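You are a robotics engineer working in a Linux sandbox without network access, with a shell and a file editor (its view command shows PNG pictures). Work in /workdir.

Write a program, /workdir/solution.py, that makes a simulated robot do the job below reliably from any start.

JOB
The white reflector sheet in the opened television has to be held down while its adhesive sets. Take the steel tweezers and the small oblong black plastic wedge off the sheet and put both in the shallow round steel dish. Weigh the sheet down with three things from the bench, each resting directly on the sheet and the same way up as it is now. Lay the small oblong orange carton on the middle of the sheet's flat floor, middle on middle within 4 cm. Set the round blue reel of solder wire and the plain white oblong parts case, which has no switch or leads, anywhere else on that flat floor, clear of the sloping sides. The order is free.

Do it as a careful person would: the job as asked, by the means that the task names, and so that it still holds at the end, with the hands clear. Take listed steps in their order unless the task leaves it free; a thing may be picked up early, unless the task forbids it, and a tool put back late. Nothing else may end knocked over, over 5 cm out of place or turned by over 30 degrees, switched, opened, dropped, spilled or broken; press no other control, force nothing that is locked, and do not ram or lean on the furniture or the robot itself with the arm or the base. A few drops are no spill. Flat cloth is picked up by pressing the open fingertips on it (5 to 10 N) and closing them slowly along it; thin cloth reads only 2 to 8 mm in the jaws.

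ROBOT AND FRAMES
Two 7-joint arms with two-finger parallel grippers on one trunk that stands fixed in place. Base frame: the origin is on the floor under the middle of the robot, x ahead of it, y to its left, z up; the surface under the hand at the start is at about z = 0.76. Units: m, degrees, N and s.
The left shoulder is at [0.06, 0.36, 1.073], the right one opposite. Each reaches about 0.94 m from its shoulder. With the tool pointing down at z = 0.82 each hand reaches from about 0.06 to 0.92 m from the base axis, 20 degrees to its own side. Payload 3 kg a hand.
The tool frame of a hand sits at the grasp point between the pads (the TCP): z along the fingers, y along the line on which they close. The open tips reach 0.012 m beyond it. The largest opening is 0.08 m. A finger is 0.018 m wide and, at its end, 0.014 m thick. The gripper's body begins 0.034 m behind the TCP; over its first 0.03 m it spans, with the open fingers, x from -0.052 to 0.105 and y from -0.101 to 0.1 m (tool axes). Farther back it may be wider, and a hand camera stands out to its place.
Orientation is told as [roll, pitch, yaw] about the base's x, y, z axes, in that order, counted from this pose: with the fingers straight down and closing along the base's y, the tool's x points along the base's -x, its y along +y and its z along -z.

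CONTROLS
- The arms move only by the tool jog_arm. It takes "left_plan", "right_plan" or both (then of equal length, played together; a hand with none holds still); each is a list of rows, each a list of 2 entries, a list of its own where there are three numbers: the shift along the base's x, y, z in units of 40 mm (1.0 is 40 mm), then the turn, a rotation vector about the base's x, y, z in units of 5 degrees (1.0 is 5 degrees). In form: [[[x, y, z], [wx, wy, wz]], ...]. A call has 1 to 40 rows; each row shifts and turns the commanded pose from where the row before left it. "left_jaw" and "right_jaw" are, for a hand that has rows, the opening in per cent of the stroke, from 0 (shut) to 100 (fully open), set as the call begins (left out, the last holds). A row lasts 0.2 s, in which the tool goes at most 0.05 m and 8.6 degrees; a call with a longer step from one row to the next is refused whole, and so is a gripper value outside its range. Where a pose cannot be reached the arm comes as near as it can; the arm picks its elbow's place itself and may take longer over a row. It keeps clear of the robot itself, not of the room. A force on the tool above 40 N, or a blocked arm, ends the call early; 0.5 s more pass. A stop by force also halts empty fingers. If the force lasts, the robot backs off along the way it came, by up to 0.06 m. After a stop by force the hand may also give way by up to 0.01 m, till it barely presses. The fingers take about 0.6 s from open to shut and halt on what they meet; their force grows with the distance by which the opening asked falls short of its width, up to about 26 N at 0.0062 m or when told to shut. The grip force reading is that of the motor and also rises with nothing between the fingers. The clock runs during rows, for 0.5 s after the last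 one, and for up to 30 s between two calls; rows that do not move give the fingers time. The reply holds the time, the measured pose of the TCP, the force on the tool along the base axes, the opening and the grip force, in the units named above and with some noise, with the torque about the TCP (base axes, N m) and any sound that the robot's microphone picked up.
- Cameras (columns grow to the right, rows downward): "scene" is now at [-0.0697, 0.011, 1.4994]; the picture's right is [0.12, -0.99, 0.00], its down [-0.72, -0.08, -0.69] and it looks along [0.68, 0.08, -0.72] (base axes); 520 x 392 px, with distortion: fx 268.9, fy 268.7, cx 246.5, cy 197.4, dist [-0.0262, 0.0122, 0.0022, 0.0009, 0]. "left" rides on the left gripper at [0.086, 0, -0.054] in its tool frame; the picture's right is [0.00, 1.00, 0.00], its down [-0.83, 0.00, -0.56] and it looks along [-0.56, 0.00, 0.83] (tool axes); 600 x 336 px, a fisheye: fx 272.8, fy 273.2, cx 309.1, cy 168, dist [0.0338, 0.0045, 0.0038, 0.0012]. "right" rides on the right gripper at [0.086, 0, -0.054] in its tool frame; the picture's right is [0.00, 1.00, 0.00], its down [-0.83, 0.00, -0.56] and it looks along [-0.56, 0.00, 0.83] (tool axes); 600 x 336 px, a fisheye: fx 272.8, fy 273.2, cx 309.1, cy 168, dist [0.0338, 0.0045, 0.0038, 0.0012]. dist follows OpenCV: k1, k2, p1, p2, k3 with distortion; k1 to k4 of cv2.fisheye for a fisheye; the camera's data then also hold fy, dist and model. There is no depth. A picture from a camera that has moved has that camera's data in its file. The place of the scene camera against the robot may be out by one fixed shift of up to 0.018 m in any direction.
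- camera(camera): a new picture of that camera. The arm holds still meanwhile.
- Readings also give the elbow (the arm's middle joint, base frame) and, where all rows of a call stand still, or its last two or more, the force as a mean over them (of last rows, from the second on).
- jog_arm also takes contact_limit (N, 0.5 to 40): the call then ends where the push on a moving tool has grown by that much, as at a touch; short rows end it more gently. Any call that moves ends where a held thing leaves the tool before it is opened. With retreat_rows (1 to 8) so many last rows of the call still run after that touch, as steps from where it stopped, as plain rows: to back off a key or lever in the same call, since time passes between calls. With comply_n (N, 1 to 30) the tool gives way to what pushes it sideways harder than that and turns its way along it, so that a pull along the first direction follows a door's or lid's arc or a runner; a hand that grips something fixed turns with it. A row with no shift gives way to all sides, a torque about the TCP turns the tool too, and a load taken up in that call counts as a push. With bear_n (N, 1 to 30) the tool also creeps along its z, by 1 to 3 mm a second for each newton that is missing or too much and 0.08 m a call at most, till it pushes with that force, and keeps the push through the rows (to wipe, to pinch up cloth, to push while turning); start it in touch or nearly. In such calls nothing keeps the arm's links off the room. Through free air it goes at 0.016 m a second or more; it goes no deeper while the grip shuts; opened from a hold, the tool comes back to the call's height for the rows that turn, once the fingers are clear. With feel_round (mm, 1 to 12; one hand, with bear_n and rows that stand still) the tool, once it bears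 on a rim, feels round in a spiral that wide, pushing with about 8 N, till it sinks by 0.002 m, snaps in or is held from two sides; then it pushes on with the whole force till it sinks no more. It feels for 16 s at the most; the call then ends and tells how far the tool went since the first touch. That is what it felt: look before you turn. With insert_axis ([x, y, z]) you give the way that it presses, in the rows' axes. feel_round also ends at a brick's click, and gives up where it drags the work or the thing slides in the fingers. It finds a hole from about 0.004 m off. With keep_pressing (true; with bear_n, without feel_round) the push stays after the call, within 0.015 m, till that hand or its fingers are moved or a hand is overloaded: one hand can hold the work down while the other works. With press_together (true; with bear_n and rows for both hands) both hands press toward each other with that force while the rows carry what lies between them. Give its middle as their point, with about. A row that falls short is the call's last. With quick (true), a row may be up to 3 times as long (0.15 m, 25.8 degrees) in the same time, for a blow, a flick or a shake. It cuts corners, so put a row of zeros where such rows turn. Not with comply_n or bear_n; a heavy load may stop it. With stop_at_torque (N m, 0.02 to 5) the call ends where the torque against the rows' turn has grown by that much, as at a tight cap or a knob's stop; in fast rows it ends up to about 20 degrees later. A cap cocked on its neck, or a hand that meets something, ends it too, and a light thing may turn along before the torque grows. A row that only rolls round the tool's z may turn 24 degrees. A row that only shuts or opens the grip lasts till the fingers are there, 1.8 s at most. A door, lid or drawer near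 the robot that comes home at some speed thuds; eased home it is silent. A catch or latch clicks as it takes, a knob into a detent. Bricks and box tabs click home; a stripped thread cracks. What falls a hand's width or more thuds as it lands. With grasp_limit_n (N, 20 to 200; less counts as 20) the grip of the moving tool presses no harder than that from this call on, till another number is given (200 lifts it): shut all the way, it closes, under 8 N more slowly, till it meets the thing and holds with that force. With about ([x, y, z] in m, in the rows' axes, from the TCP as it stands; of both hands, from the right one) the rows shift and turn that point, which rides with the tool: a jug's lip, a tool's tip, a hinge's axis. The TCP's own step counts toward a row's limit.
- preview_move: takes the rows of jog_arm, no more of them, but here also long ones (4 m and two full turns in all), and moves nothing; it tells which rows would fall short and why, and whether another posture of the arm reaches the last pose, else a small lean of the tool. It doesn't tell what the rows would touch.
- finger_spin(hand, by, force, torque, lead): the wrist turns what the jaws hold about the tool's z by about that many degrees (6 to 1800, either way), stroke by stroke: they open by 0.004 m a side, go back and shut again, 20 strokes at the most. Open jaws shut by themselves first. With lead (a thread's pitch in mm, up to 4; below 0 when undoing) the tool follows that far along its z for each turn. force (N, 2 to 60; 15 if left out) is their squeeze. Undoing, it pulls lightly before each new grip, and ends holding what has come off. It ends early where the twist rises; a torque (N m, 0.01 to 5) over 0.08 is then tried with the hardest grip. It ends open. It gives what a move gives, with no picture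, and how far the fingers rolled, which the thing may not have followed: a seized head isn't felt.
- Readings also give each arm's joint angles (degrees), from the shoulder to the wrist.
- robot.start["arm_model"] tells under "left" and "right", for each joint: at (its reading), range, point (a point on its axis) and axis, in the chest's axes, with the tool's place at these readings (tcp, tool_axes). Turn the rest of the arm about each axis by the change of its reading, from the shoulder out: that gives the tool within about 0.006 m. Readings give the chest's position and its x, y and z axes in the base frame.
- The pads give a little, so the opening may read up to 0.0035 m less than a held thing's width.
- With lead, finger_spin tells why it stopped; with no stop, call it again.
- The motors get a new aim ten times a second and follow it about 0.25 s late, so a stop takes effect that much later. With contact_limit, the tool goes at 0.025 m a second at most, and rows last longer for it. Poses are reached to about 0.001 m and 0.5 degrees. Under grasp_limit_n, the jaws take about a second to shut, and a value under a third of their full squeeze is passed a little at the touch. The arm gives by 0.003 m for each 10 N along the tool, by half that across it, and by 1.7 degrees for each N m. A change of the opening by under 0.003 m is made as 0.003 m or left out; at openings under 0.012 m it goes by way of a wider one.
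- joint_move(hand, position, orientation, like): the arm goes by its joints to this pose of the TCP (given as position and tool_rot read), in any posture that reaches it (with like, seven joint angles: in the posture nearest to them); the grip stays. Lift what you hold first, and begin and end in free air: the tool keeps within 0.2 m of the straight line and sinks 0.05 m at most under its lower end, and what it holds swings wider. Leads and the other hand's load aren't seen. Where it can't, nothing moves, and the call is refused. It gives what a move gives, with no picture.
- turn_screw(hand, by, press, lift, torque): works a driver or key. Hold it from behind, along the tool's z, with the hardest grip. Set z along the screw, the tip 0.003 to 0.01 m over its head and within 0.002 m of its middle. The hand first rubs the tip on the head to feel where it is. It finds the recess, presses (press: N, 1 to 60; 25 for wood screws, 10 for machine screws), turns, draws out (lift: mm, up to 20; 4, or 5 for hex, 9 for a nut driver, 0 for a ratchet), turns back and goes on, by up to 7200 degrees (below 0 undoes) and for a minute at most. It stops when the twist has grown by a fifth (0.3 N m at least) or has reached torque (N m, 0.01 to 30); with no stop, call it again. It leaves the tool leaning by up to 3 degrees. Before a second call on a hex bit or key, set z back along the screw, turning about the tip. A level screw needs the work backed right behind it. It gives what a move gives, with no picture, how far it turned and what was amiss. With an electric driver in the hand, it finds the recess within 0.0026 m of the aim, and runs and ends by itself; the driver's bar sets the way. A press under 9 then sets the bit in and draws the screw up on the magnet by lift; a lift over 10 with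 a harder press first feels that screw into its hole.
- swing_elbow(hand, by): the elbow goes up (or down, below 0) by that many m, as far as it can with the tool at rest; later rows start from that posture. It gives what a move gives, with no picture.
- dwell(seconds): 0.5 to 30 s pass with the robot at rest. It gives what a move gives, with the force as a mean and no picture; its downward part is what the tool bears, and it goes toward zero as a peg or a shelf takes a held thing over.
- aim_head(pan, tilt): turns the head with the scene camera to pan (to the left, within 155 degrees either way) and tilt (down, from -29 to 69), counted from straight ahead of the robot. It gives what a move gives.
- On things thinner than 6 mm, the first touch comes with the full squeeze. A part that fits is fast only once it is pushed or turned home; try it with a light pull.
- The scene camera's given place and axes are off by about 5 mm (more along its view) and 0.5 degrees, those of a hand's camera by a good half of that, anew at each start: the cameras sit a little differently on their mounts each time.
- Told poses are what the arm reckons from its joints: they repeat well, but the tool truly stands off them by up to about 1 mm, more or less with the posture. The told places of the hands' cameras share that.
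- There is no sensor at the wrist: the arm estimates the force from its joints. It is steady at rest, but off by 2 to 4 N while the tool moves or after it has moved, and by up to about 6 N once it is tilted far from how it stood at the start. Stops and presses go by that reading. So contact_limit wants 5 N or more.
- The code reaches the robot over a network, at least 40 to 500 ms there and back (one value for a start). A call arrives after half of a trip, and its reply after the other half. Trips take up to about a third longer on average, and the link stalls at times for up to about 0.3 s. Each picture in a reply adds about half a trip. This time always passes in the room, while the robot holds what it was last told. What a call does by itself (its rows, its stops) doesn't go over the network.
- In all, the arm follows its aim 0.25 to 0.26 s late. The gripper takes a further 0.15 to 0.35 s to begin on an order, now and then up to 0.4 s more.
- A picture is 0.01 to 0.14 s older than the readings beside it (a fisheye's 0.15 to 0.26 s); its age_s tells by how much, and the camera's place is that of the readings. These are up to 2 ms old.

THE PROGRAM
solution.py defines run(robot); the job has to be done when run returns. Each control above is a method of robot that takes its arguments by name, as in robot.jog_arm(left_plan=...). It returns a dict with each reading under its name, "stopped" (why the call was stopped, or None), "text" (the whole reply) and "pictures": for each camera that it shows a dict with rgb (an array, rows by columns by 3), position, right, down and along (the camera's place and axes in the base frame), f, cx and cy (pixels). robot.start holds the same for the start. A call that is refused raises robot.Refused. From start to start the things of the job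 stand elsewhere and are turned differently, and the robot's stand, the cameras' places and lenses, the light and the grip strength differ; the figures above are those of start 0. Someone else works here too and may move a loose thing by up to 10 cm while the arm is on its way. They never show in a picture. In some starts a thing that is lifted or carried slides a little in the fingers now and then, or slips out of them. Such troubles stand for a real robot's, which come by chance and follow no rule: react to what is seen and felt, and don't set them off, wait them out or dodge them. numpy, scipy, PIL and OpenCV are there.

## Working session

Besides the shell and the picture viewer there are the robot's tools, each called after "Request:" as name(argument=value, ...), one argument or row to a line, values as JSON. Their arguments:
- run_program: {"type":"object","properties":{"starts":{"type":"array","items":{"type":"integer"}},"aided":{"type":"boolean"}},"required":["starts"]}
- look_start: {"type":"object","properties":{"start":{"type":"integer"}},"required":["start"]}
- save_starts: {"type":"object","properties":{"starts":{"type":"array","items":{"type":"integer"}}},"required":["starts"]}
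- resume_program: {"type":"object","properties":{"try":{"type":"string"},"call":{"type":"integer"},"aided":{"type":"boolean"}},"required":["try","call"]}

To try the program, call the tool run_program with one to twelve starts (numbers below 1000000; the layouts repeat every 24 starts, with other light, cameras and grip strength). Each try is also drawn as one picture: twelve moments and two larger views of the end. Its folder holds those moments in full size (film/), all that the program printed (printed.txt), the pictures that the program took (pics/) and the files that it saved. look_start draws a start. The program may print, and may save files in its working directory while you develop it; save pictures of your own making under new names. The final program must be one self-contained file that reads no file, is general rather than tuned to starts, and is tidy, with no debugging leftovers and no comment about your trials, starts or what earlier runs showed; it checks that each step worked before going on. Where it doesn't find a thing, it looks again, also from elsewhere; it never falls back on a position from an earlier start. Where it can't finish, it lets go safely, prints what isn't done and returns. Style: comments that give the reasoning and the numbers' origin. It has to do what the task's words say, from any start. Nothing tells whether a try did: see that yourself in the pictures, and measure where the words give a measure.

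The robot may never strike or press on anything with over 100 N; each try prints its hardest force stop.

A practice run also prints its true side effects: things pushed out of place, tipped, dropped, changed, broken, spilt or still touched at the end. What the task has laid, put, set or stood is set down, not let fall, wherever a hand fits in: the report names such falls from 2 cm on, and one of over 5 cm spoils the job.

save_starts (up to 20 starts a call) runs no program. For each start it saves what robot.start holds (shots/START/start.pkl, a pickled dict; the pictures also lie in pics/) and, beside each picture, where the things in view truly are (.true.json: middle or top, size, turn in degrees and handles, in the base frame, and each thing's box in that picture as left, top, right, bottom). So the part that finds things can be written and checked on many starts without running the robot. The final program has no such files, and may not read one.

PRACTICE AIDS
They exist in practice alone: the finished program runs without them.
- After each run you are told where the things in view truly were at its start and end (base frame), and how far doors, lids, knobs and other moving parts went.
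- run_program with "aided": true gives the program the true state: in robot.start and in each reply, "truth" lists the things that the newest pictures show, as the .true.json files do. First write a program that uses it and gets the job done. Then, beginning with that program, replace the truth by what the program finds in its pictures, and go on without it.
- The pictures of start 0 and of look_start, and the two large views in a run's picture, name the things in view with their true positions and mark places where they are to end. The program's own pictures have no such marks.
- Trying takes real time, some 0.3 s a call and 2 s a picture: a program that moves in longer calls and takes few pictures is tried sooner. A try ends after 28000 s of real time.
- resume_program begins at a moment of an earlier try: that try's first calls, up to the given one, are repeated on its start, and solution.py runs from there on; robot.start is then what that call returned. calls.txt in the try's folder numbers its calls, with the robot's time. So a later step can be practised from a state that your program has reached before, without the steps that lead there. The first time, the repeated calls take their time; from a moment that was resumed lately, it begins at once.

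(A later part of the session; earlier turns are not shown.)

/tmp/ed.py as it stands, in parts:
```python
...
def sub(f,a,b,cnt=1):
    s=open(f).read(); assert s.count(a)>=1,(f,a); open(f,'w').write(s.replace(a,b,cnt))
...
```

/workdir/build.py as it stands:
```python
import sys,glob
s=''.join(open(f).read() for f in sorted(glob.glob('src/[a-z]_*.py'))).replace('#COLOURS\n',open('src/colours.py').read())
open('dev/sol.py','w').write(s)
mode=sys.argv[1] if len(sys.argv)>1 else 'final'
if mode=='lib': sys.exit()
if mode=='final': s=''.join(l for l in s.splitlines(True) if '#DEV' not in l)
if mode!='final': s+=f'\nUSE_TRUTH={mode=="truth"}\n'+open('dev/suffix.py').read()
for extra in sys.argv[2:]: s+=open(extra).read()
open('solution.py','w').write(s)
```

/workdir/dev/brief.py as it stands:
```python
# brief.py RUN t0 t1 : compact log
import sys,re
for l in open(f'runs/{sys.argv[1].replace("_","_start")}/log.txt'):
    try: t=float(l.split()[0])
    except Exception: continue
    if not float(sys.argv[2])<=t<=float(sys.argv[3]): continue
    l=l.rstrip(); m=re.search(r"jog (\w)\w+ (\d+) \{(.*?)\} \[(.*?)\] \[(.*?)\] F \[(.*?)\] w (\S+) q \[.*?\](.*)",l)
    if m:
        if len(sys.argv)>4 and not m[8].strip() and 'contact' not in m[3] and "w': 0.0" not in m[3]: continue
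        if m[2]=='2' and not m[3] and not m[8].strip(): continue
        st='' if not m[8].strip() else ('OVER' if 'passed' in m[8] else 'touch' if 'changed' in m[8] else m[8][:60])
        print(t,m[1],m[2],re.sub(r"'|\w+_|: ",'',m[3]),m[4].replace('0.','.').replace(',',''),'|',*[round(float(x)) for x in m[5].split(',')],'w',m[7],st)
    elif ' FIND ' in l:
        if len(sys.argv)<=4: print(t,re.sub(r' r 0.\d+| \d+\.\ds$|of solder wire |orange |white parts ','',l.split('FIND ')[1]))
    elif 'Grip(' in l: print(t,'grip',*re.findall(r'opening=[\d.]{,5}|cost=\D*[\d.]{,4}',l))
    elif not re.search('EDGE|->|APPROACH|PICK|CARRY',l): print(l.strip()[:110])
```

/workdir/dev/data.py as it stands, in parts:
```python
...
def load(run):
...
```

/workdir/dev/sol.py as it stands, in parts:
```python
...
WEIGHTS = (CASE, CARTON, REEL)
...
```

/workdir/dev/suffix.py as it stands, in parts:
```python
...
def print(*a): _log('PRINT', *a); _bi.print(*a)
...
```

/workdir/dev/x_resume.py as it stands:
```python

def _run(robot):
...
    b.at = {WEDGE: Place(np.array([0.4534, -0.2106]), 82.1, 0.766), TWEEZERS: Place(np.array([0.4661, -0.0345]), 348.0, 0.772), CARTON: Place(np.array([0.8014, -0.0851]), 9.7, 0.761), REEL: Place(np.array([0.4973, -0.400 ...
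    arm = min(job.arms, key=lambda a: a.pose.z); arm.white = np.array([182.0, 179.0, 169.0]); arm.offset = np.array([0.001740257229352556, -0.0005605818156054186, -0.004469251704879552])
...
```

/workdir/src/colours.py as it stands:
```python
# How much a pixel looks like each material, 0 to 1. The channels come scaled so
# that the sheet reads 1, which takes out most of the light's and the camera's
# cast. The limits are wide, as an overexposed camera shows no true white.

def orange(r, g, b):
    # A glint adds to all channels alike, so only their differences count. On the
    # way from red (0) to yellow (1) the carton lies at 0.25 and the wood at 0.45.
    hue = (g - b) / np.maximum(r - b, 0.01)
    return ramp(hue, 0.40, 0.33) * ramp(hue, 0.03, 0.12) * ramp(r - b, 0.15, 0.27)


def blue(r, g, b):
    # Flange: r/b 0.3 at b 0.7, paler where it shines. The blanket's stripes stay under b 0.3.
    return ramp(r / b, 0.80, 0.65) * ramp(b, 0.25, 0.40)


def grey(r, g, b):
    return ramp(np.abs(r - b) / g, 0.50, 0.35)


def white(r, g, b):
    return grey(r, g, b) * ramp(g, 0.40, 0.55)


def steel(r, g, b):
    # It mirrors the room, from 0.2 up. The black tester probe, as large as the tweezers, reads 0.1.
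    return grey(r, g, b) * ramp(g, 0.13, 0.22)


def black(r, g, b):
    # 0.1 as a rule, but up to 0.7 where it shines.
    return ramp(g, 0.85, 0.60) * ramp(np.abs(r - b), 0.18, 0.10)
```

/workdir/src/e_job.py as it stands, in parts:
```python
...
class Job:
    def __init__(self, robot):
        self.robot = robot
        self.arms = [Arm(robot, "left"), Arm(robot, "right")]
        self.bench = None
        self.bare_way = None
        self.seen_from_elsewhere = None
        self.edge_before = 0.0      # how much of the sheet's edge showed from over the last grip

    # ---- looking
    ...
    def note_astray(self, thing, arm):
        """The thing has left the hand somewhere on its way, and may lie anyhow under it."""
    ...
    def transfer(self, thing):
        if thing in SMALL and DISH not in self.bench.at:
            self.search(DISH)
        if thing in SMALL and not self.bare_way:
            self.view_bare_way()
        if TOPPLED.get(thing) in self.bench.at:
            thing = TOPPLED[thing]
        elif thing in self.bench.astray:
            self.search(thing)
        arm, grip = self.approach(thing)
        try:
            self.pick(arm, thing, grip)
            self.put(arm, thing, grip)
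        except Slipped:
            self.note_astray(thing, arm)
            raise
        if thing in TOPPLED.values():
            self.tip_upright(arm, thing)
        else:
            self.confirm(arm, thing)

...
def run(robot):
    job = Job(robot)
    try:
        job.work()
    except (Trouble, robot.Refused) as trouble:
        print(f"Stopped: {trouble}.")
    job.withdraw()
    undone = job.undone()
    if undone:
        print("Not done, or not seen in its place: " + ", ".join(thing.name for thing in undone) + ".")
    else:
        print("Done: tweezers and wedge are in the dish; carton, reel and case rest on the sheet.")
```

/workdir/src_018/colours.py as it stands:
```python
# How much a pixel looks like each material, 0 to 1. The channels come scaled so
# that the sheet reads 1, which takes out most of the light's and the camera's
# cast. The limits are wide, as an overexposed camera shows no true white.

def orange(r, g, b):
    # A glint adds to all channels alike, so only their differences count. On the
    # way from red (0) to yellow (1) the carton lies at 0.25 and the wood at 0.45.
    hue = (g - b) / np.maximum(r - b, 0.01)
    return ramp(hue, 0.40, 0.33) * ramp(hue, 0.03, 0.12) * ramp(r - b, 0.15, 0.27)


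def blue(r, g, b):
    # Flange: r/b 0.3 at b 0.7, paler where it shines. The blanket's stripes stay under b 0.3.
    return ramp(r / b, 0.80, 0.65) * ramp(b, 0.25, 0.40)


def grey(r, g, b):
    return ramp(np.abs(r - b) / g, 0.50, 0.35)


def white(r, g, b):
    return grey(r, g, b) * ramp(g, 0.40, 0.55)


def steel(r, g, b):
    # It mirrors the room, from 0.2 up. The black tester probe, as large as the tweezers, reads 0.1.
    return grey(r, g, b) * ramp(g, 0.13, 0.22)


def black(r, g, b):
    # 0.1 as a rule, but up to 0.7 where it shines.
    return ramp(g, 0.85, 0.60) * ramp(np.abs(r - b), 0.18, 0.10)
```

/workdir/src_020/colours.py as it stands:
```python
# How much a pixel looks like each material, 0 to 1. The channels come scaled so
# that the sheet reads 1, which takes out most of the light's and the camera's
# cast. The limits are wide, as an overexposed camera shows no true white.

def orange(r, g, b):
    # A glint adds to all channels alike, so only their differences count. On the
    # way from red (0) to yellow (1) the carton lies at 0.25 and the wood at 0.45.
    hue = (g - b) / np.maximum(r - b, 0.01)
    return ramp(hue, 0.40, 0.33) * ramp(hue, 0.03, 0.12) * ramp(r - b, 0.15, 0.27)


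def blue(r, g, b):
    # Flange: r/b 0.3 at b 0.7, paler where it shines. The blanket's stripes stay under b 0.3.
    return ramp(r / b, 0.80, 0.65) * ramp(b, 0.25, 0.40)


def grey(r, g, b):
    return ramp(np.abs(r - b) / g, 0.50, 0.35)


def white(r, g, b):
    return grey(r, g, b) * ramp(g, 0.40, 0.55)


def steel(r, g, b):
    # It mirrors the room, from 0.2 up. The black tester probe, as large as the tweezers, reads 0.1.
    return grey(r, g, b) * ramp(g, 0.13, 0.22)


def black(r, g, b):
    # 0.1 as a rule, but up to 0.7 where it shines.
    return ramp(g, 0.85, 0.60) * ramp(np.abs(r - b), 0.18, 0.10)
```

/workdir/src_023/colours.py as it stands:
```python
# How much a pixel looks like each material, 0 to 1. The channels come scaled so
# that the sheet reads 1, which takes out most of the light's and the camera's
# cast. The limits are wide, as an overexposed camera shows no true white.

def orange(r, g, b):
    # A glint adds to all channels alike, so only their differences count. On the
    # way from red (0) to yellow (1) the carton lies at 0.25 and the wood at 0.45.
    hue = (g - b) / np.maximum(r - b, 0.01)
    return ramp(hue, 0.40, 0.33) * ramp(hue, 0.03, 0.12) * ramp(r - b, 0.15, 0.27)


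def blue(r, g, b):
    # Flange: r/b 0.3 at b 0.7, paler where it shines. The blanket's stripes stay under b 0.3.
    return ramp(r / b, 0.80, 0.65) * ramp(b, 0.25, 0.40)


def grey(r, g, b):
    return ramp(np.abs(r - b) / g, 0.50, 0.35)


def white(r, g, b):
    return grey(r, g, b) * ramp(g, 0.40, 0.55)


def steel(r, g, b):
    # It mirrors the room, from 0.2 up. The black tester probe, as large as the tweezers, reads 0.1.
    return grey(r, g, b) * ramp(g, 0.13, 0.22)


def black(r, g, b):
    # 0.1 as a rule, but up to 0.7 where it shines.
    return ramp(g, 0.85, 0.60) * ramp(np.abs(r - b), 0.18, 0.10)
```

```bash
cd /workdir; python3 dev/brief.py 028_58 215 300 | grep -v "^[0-9.]* [lr] " | head -50; ls runs/028_start58/pics | tail -30
```

```text
226.9 CONFIRM left orange carton
229.0 carton pic 21 [0.3924 0.3554] 90 s=0.78 err=[ 0.4 -1.6] true ([0.392, 0.357, 0.785], -90.0, 0)
235.3 reel pic 22 [ 0.3124 -0.2559] 0 s=0.83 err=[ 0.4 -0.9] true ([0.312, -0.255, 0.773], 85.0, 0)
238.1 reel pic 23 [ 0.3121 -0.2567] 0 s=0.84 err=[ 0.1 -1.7] true ([0.312, -0.255, 0.773], 85.0, 0)
239.8 grip opening=0.08 cost=np.float64
247.3 PUT left reel of solder wire
254.7 DROPPED reel of solder wire -0.014 [ 0.358 -0.024] -103
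254.7 PRINT Note: the reel of solder wire slipped out of the fingers.
254.7 SEARCH reel of solder wire
254.7 LOOK_AROUND reel of solder wire
264.1 toppled reel pic 24 none true ([0.366, -0.064, 0.775], -95.0, 180)
264.1 reel pic 24 [ 0.3659 -0.0646] 0 s=0.85 err=[-0.1 -0.6] true ([0.366, -0.064, 0.775], -95.0, 180)
274.9 reel pic 25 [ 0.3664 -0.0659] 0 s=0.85 err=[ 0.4 -1.9] true ([0.366, -0.064, 0.775], -95.0, 180)
277.8 reel pic 26 [ 0.3658 -0.0666] 0 s=0.87 err=[-0.2 -2.6] true ([0.366, -0.064, 0.775], -95.0, 180)
279.2 grip opening=0.08 cost=np.float64
287.7 PUT left reel of solder wire
132_left.json
132_left.png
146_left.json
146_left.png
150_left.json
150_left.png
153_left.json
153_left.png
172_left.json
172_left.png
176_left.json
176_left.png
179_left.json
179_left.png
194_right.json
194_right.png
200_left.json
200_left.png
203_left.json
203_left.png
221_left.json
221_left.png
225_right.json
225_right.png
230_left.json
230_left.png
233_left.json
233_left.png
236_left.json
236_left.png
```

```bash
cd /workdir && python3 - <<'E'
import sys; sys.path.insert(0,'dev')
from data import *
P,C=load('runs/028_start58')
ims=[np.asarray(P[i].data['rgb']) for i in (22,23,25,26)]
ims=[cv2.resize(im[:,150:450],None,fx=2,fy=2,interpolation=cv2.INTER_CUBIC) for im in ims]
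m=np.vstack([np.hstack(ims[:2]),np.hstack(ims[2:])])
cv2.imwrite('/tmp/m.png',m[...,::-1])
E
```

```text
(no output)
```

View /tmp/m.png

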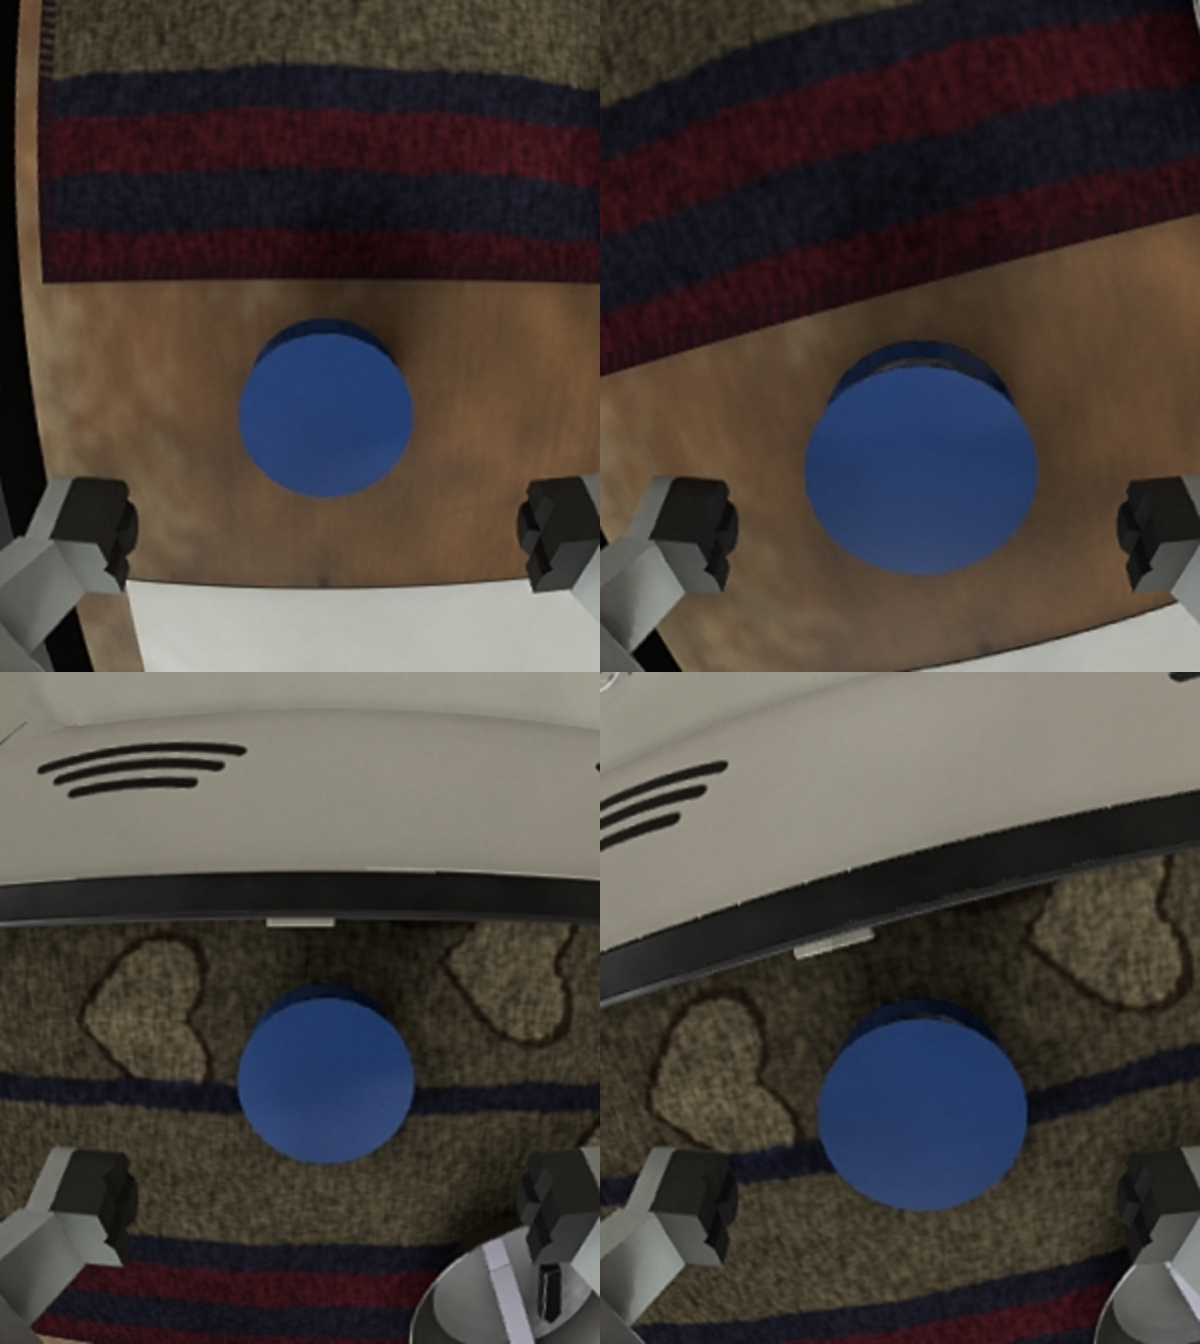

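```bash
cd /workdir && python3 - <<'E'
import sys; sys.path.insert(0,'dev')
from ed import *
f='src/e_job.py'
sub(f,'''        self.seen_from_elsewhere = None
        self.edge_before''','''        self.seen_from_elsewhere = None
        self.fallen = set()
        self.edge_before''')
sub(f,'''        except Slipped:
            self.note_astray(thing, arm)
''','''        except Slipped:
            self.fallen.add(thing)
            self.note_astray(thing, arm)
''')
sub(f,'''        print("Done: tweezers and wedge are in the dish; carton, reel and case rest on the sheet.")
''','''        print("Done: tweezers and wedge are in the dish; carton, reel and case rest on the sheet.")
    for weight in job.fallen.intersection(WEIGHTS):
        print(f"Not known: whether the {weight.name} turned over in its fall. Its two faces look alike.")
''')
E
ls -d runs/021* runs/022*; head -c 1500 runs/022*/log.txt | cut -c1-200 | head -30; grep -n "FIND steel tw\|DROPPED\|SETTLED" runs/021_start54/log.txt | cut -c1-170 | head -20;  grep -n "FIND steel tw\|DROPPED\|SETTLED" runs/021_start53/log.txt | cut -c1-170 | head -20
```

```text
runs/021_start49
runs/021_start51
runs/021_start53
runs/021_start54
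runs/021_start62
runs/021_start63
runs/022_start54
 211.0 APPROACH steel tweezers
 213.5   jog left 2 {'left_jaw': 100.0} [0.4297, 0.013, 0.8601] [-0.1, 0.1, -0.9] F [0.0, -0.6, -0.3] w 0.0798 q [41, 14, 2, 136, -1, 30, 43]  
 214.6   jog left 2 {} [0.4297, 0.0129, 0.8601] [-0.1, 0.1, -0.9] F [0.0, -0.6, -0.3] w 0.0798 q [41, 14, 2, 136, -1, 30, 43]  
 214.6 EDGE 0.182
 214.6 FIND steel tweezers pic 0 r 0.13 [0.4363 0.012 ] -2 s=0.78 err=[ 0.3 -1. ] true ([0.436, 0.013, 0.774], -2.0, 3) 1.5s
 217.9   jog left 2 {'left_jaw': 25.0} [0.4318, 0.0129, 0.8323] [-0.1, 0.1, -2.1] F [0.1, -1.1, 0.5] w 0.0202 q [41, 18, 2, 136, -1, 26, 42]  
 218.9   jog left 2 {} [0.4318, 0.0129, 0.8323] [-0.1, 0.1, -2.1] F [0.0, -1.2, 0.4] w 0.0202 q [41, 18, 2, 136, -1, 26, 42]  
 218.9 FIND steel tweezers pic 1 r 0.13 [0.4377 0.0119] -2 s=0.80 err=[ 1.7 -1.1] true ([0.436, 0.013, 0.774], -2.0, 3) 1.0s
 221.2   jog left 2 {'left_jaw': 25.0} [0.4334, 0.0127, 0.8322] [-0.1, 0.1, -2.1] F [-0.8, -1.1, 0.1] w 0.0202 q [41, 18, 2, 135, -1, 26, 42]  
 222.2   jog left 2 {'left_jaw': 0.0} [0.4335, 0.0188, 0.8321] [-0.1, 0.1, -2.1] F [-0.3, -1.0, 0.2] w 0.0 q [40, 18, 2, 136, -1, 26, 41]  
 224.7   jog left 9 {'contact_limit': 10} [0.4341, 0.0187, 0.7953] [-0.1, 0.1, -2.1] F [-0.2, 0.1, 0.4] w 0.0 q [40, 24, 2, 135, -2, 21, 41]  
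 228.0   jog left 13 {'contact_limit': 5} [0.434, 0.0184, 0.787] [-0.1, 0.1, -2.1] F [-0.7, -1.1, 1.8] w 0.0 q [40, 25, 2, 135, -2, 20, 41] stopped in row 13 (left hand): the force on the tool changed
11:  15.1 FIND steel tweezers pic 1 r 0.4 [0.386  0.1904] 355 s=0.60 err=[-3.  -1.6] true ([0.389, 0.192, 0.773], -4.0, 0) 1.5s
19:  25.5 FIND steel tweezers pic 2 r 0.4 none true ([0.389, 0.192, 0.773], -4.0, 0) 0.0s
28:  35.9 FIND steel tweezers pic 3 r 0.4 none true ([0.389, 0.192, 0.773], -4.0, 0) 1.1s
36:  44.9 FIND steel tweezers pic 4 r 0.4 none true ([0.389, 0.192, 0.773], -4.0, 0) 0.0s
66:  80.0 DROPPED black wedge 2 11 [ 0.431 -0.061]
111: 137.2 SETTLED black wedge True 92 [0.458, -0.176, 0.77] 0
116: 143.6 FIND steel tweezers pic 14 r 0.13 [0.3888 0.1913] 355 s=0.79 err=[ 0.8 -0.7] true ([0.388, 0.192, 0.773], -4.0, 0) 1.2s
119: 147.8 FIND steel tweezers pic 15 r 0.13 [0.3887 0.1912] 355 s=0.83 err=[ 0.7 -0.8] true ([0.388, 0.192, 0.773], -4.0, 0) 1.1s
134: 165.2 DROPPED steel tweezers 8 16 [ 0.426 -0.104]
143: 177.3 FIND steel tweezers pic 17 r 0.2 none true ([0.436, 0.013, 0.774], -2.0, 3) 17.3s
146: 199.0 FIND steel tweezers pic 18 r 0.2 [0.4342 0.0126] -1 s=0.75 err=[-1.8 -0.4] true ([0.436, 0.013, 0.774], -2.0, 3) 1.5s
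152: 211.0 FIND steel tweezers pic 19 r 0.13 [0.4365 0.0117] -2 s=0.76 err=[ 0.5 -1.3] true ([0.436, 0.013, 0.774], -2.0, 3) 1.0s
155: 215.0 FIND steel tweezers pic 20 r 0.13 [0.4375 0.0121] -2 s=0.78 err=[ 1.5 -0.9] true ([0.436, 0.013, 0.774], -2.0, 3) 0.9s
166: 224.5 FIND steel tweezers pic 21 r 0.13 [0.435  0.0124] -1 s=0.75 err=[-1.  -0.6] true ([0.436, 0.013, 0.775], -1.0, 3) 1.0s
169: 228.6 FIND steel tweezers pic 22 r 0.13 [0.4372 0.0121] -1 s=0.79 err=[ 1.2 -0.9] true ([0.436, 0.013, 0.775], -1.0, 3) 0.9s
181: 239.7 FIND steel tweezers pic 23 r 0.13 [0.4368 0.0127] -1 s=0.77 err=[ 0.8 -0.3] true ([0.436, 0.013, 0.774], -1.0, 3) 1.4s
184: 243.6 FIND steel tweezers pic 24 r 0.13 [0.4368 0.0128] -1 s=0.78 err=[ 0.8 -0.2] true ([0.436, 0.013, 0.774], -1.0, 2) 1.1s
195: 253.6 FIND steel tweezers pic 25 r 0.13 [0.4371 0.0124] -1 s=0.78 err=[ 0.1 -0.6] true ([0.437, 0.013, 0.774], -1.0, 2) 1.3s
198: 257.9 FIND steel tweezers pic 26 r 0.13 [0.4374 0.0127] -2 s=0.80 err=[ 0.4 -0.3] true ([0.437, 0.013, 0.774], -1.0, 2) 1.0s
205: 263.5 SETTLED steel tweezers False 126 [0.438, 0.013, 0.774] 2
11:  16.7 FIND steel tweezers pic 1 r 0.4 [0.3863 0.1392] 355 s=0.64 err=[-2.7 -2.8] true ([0.389, 0.142, 0.773], -4.0, 0) 1.6s
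19:  27.5 FIND steel tweezers pic 2 r 0.4 none true ([0.389, 0.142, 0.773], -4.0, 0) 0.0s
28:  38.6 FIND steel tweezers pic 3 r 0.4 [0.3945 0.1359] 355 s=0.64 err=[ 5.5 -6.1] true ([0.389, 0.142, 0.773], -4.0, 0) 1.1s
36:  48.2 FIND steel tweezers pic 4 r 0.4 none true ([0.389, 0.142, 0.773], -4.0, 0) 0.0s
65:  83.7 DROPPED black wedge 4 11 [ 0.44  -0.155]
168: 297.6 SETTLED black wedge True 249 [0.453, -0.212, 0.77] 0
174: 308.3 FIND steel tweezers pic 31 r 0.13 [0.3919 0.1406] 356 s=0.82 err=[ 1.9 -0.4] true ([0.39, 0.141, 0.773], -4.0, 0) 1.1s
177: 312.5 FIND steel tweezers pic 32 r 0.13 [0.391  0.1411] 356 s=0.86 err=[1.  0.1] true ([0.39, 0.141, 0.773], -4.0, 0) 1.0s
192: 332.1 DROPPED steel tweezers 10 17 [ 0.456 -0.177]
201: 345.5 FIND steel tweezers pic 34 r 0.2 [ 0.466  -0.0334] 349 s=0.42 err=[3.  0.6] true ([0.463, -0.034, 0.775], -14.0, 2) 15.0s
204: 365.4 FIND steel tweezers pic 35 r 0.2 [ 0.4661 -0.0345] 348 s=0.72 err=[ 3.1 -0.5] true ([0.463, -0.034, 0.775], -14.0, 2) 1.8s
210: 380.4 FIND steel tweezers pic 36 r 0.13 [ 0.4646 -0.0347] 345 s=0.70 lean=1 z=0.776 err=[ 1.5 -0.6] true ([0.463, -0.034, 0.775], -14.0, 2) 1.1s
213: 385.2 FIND steel tweezers pic 37 r 0.13 [ 0.4647 -0.0345] 345 s=0.71 lean=2 z=0.776 err=[ 1.6 -0.5] true ([0.463, -0.034, 0.775], -14.0, 2) 1.1s
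227: 402.5 FIND steel tweezers pic 38 r 0.13 [ 0.4611 -0.035 ] 347 s=0.67 err=[ 1. -1.] true ([0.46, -0.034, 0.775], -13.0, 2) 1.1s
230: 406.6 FIND steel tweezers pic 39 r 0.13 [ 0.462  -0.0352] 347 s=0.74 lean=1 z=0.776 err=[ 1.9 -1.2] true ([0.46, -0.034, 0.775], -13.0, 2) 0.9s
244: 423.7 FIND steel tweezers pic 40 r 0.13 [ 0.4602 -0.0351] 347 s=0.75 err=[ 2.2 -1.1] true ([0.458, -0.034, 0.774], -12.0, 2) 0.8s
247: 427.6 FIND steel tweezers pic 41 r 0.13 [ 0.4599 -0.0351] 347 s=0.75 err=[ 1.9 -1.1] true ([0.458, -0.034, 0.774], -12.0, 2) 0.8s
259: 439.9 FIND steel tweezers pic 42 r 0.13 [ 0.4593 -0.0325] 347 s=0.77 err=[ 1.3 -0.5] true ([0.458, -0.032, 0.774], -12.0, 1) 1.0s
262: 444.4 FIND steel tweezers pic 43 r 0.13 [ 0.4598 -0.0323] 347 s=0.78 err=[ 1.8 -0.3] true ([0.458, -0.032, 0.774], -12.0, 1) 0.9s
272: 456.8 SETTLED steel tweezers False 159 [0.456, -0.033, 0.774] 2
```

```bash
cd /workdir && python3 build.py lib && PYTHONPATH=dev python3 dev/mkresume.py 021_start53 35 TWEEZERS && python3 build.py log dev/x_resume.py
```

```text
Traceback (most recent call last):
  File "/workdir/dev/mkresume.py", line 2, in <module>
    from data import *
  File "/workdir/dev/data.py", line 1, in <module>
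    import pickle,glob,cv2,numpy as np,sys
ModuleNotFoundError: No module named 'cv2'
```

```bash
cd /workdir && python3 dev/mkresume.py 021_start53 35 TWEEZERS && python3 build.py log dev/x_resume.py
```

```text
call 159
```

```bash
cd /workdir && tail -12 solution.py | cut -c1-200 && ls -d runs/02[89]* runs/03* 2>/dev/null
```

```text
    except Exception: _log(_tb.format_exc()); raise
    finally:
        for p in _pics:
            p['data'] = dict(p['data']); p['data']['rgb'] = cv2.imencode('.png', np.asarray(p['data']['rgb']))[1]; p['valid'] = cv2.imencode('.png', p['valid'])[1]
        _pk.dump(dict(pics=_pics, calls=_calls), open('finds.pkl', 'wb'))

def _run(robot):
    robot.start.setdefault('arm_model', {s: dict(point=[p]) for s, p in [('left', [0.06, 0.36, 0.0]), ('right', [0.06, -0.36, 0.0])]})
    job = Job(robot); _job.append(job); b = job.bench = Bench(Place(np.array([0.3974240000000001, 0.24588800000000088]), 89.7504))
    b.at = {WEDGE: Place(np.array([0.4534, -0.2106]), 82.1, 0.766), TWEEZERS: Place(np.array([0.4556, -0.1772]), -85.1, 0.761), CARTON: Place(np.array([0.8014, -0.0851]), 9.7, 0.761), REEL: Place(np.a
    arm = min(job.arms, key=lambda a: a.pose.z); arm.white = np.array([202.0, 212.0, 204.0]); arm.offset = np.array([0.0029693725526351066, -0.0023589052599228507, 0.003945718698137236])
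    job.settle(TWEEZERS); job.withdraw(); print([t.name for t in job.undone()])
runs/028_start53
runs/028_start54
runs/028_start58
runs/028_start60
```

Request:
resume_program(
  try="021_start53",
  call=159,
  aided=true,
)

```text
start 53: the program ran to its end; ended at 477 s after 49 calls; force stops 0; side effects: none; picture: runs/029_start53/film.png
truly, at the start (base frame, m): steel tweezers middle [0.389, 0.142, 0.773], turned -4.0 degrees; steel screw dish middle [0.463, -0.217, 0.774], turned 175.0 degrees; black plastic wedge middle [0.398, 0.03, 0.777], turned -91.0 degrees; orange carton middle [0.8, -0.08, 0.775], turned 10.0 degrees; backlight pan of the television top [0.395, 0.25, 0.773], turned -90.0 degrees; white parts case middle [0.31, -0.174, 0.777], turned -174.0 degrees; reel of solder wire middle [0.497, -0.399, 0.773], turned 38.0 degrees; heart pattern blanket middle [0.585, 0.143, 0.761], its own corners [[0.21, 0.633, 0.761], [0.21, -0.315, 0.761], [0.96, -0.315, 0.761], [0.96, 0.482, 0.761]], 100% lying open; black lead of the LED tester middle [0.591, 0.229, 0.764]; sprung leg of the steel tweezers middle [0.388, 0.142, 0.776], turned to 3.4 degrees (shut 0.0, open 4.0); red lead of the LED tester middle [0.581, 0.244, 0.764]; red probe of the LED tester middle [0.55, -0.223, 0.766], turned -98.0 degrees; white reflector sheet middle [0.401, 0.249, 0.782], its own corners [[0.201, 0.598, 0.809], [0.201, -0.098, 0.809], [0.602, -0.098, 0.808], [0.602, 0.598, 0.808]], 100% lying open; black probe of the LED tester middle [0.58, -0.223, 0.766], turned -98.0 degrees; opened television middle [0.4, 0.248, 0.788], turned -90.0 degrees; black stand foot of the television middle [0.664, 0.379, 0.768], turned -164.0 degrees
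truly, at the end (base frame, m): steel tweezers middle [0.464, -0.239, 0.781], turned -97.0 degrees; steel screw dish middle [0.463, -0.217, 0.774], turned 175.0 degrees; black plastic wedge middle [0.454, -0.212, 0.77], turned -99.0 degrees; orange carton middle [0.8, -0.08, 0.775], turned 10.0 degrees; backlight pan of the television top [0.395, 0.25, 0.773], turned -90.0 degrees; white parts case middle [0.31, -0.174, 0.777], turned -174.0 degrees; reel of solder wire middle [0.497, -0.399, 0.773], turned 38.0 degrees; red lead of the multimeter middle [0.389, 0.639, 0.758]; black lead of the multimeter middle [0.349, 0.638, 0.746]; white diffuser plate middle [0.585, -0.645, 0.761], turned 0.0 degrees; LED strip tester middle [0.682, 0.583, 0.78], turned -92.0 degrees; range dial of the multimeter middle [0.691, 0.78, 0.809], turned to -0.0 degrees (shut -180.0, open 180.0)
truly, parts that move: sprung leg of the steel tweezers turns from 0 (shut) to 4 (open) degrees: 3.4 at the start, -0 to 3.4 on the way, 3.4 at the end; range dial of the multimeter turns from -180 (shut) to 180 (open) degrees: -0 at the start, -0 to -0 on the way, -0 at the end; red rocker switch of the LED tester turns from -12 (shut) to 12 (open) degrees: -12 at the start, -12 to -12 on the way, -12 at the end; top drawer of the chest slides from 0 (shut) to 380 (open) mm: 0 at the start, 0 to 0 on the way, 0 at the end
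['white parts case', 'orange carton', 'reel of solder wire']
```

```bash
cd /workdir && python3 build.py final && wc -l solution.py && awk 'length>120{print FILENAME": "FNR}' solution.py; grep -n -i -E "#DEV|trial|\brun [0-9]|start [0-9]|truth|open\(|pickle|debug|earlier run|practice" solution.py; python3 -m pyflakes solution.py 2>&1 | head; python3 - <<'E'
import ast,re,collections
s=open('solution.py').read(); t=ast.parse(s)
names=[n.name for n in ast.walk(t) if isinstance(n,(ast.FunctionDef,ast.ClassDef))]
for n in t.body:
    if isinstance(n,ast.Assign):
        names+=[x.id for tt in n.targets for x in ast.walk(tt) if isinstance(x,ast.Name)]
    if isinstance(n,(ast.Import,ast.ImportFrom)): names+=[a.asname or a.name for a in n.names]
print('unused',[n for n in set(names) if len(re.findall(r'\b'+n+r'\b',s))<2])
E
```

```text
1772 solution.py
python3.13: No module named pyflakes
unused []
```

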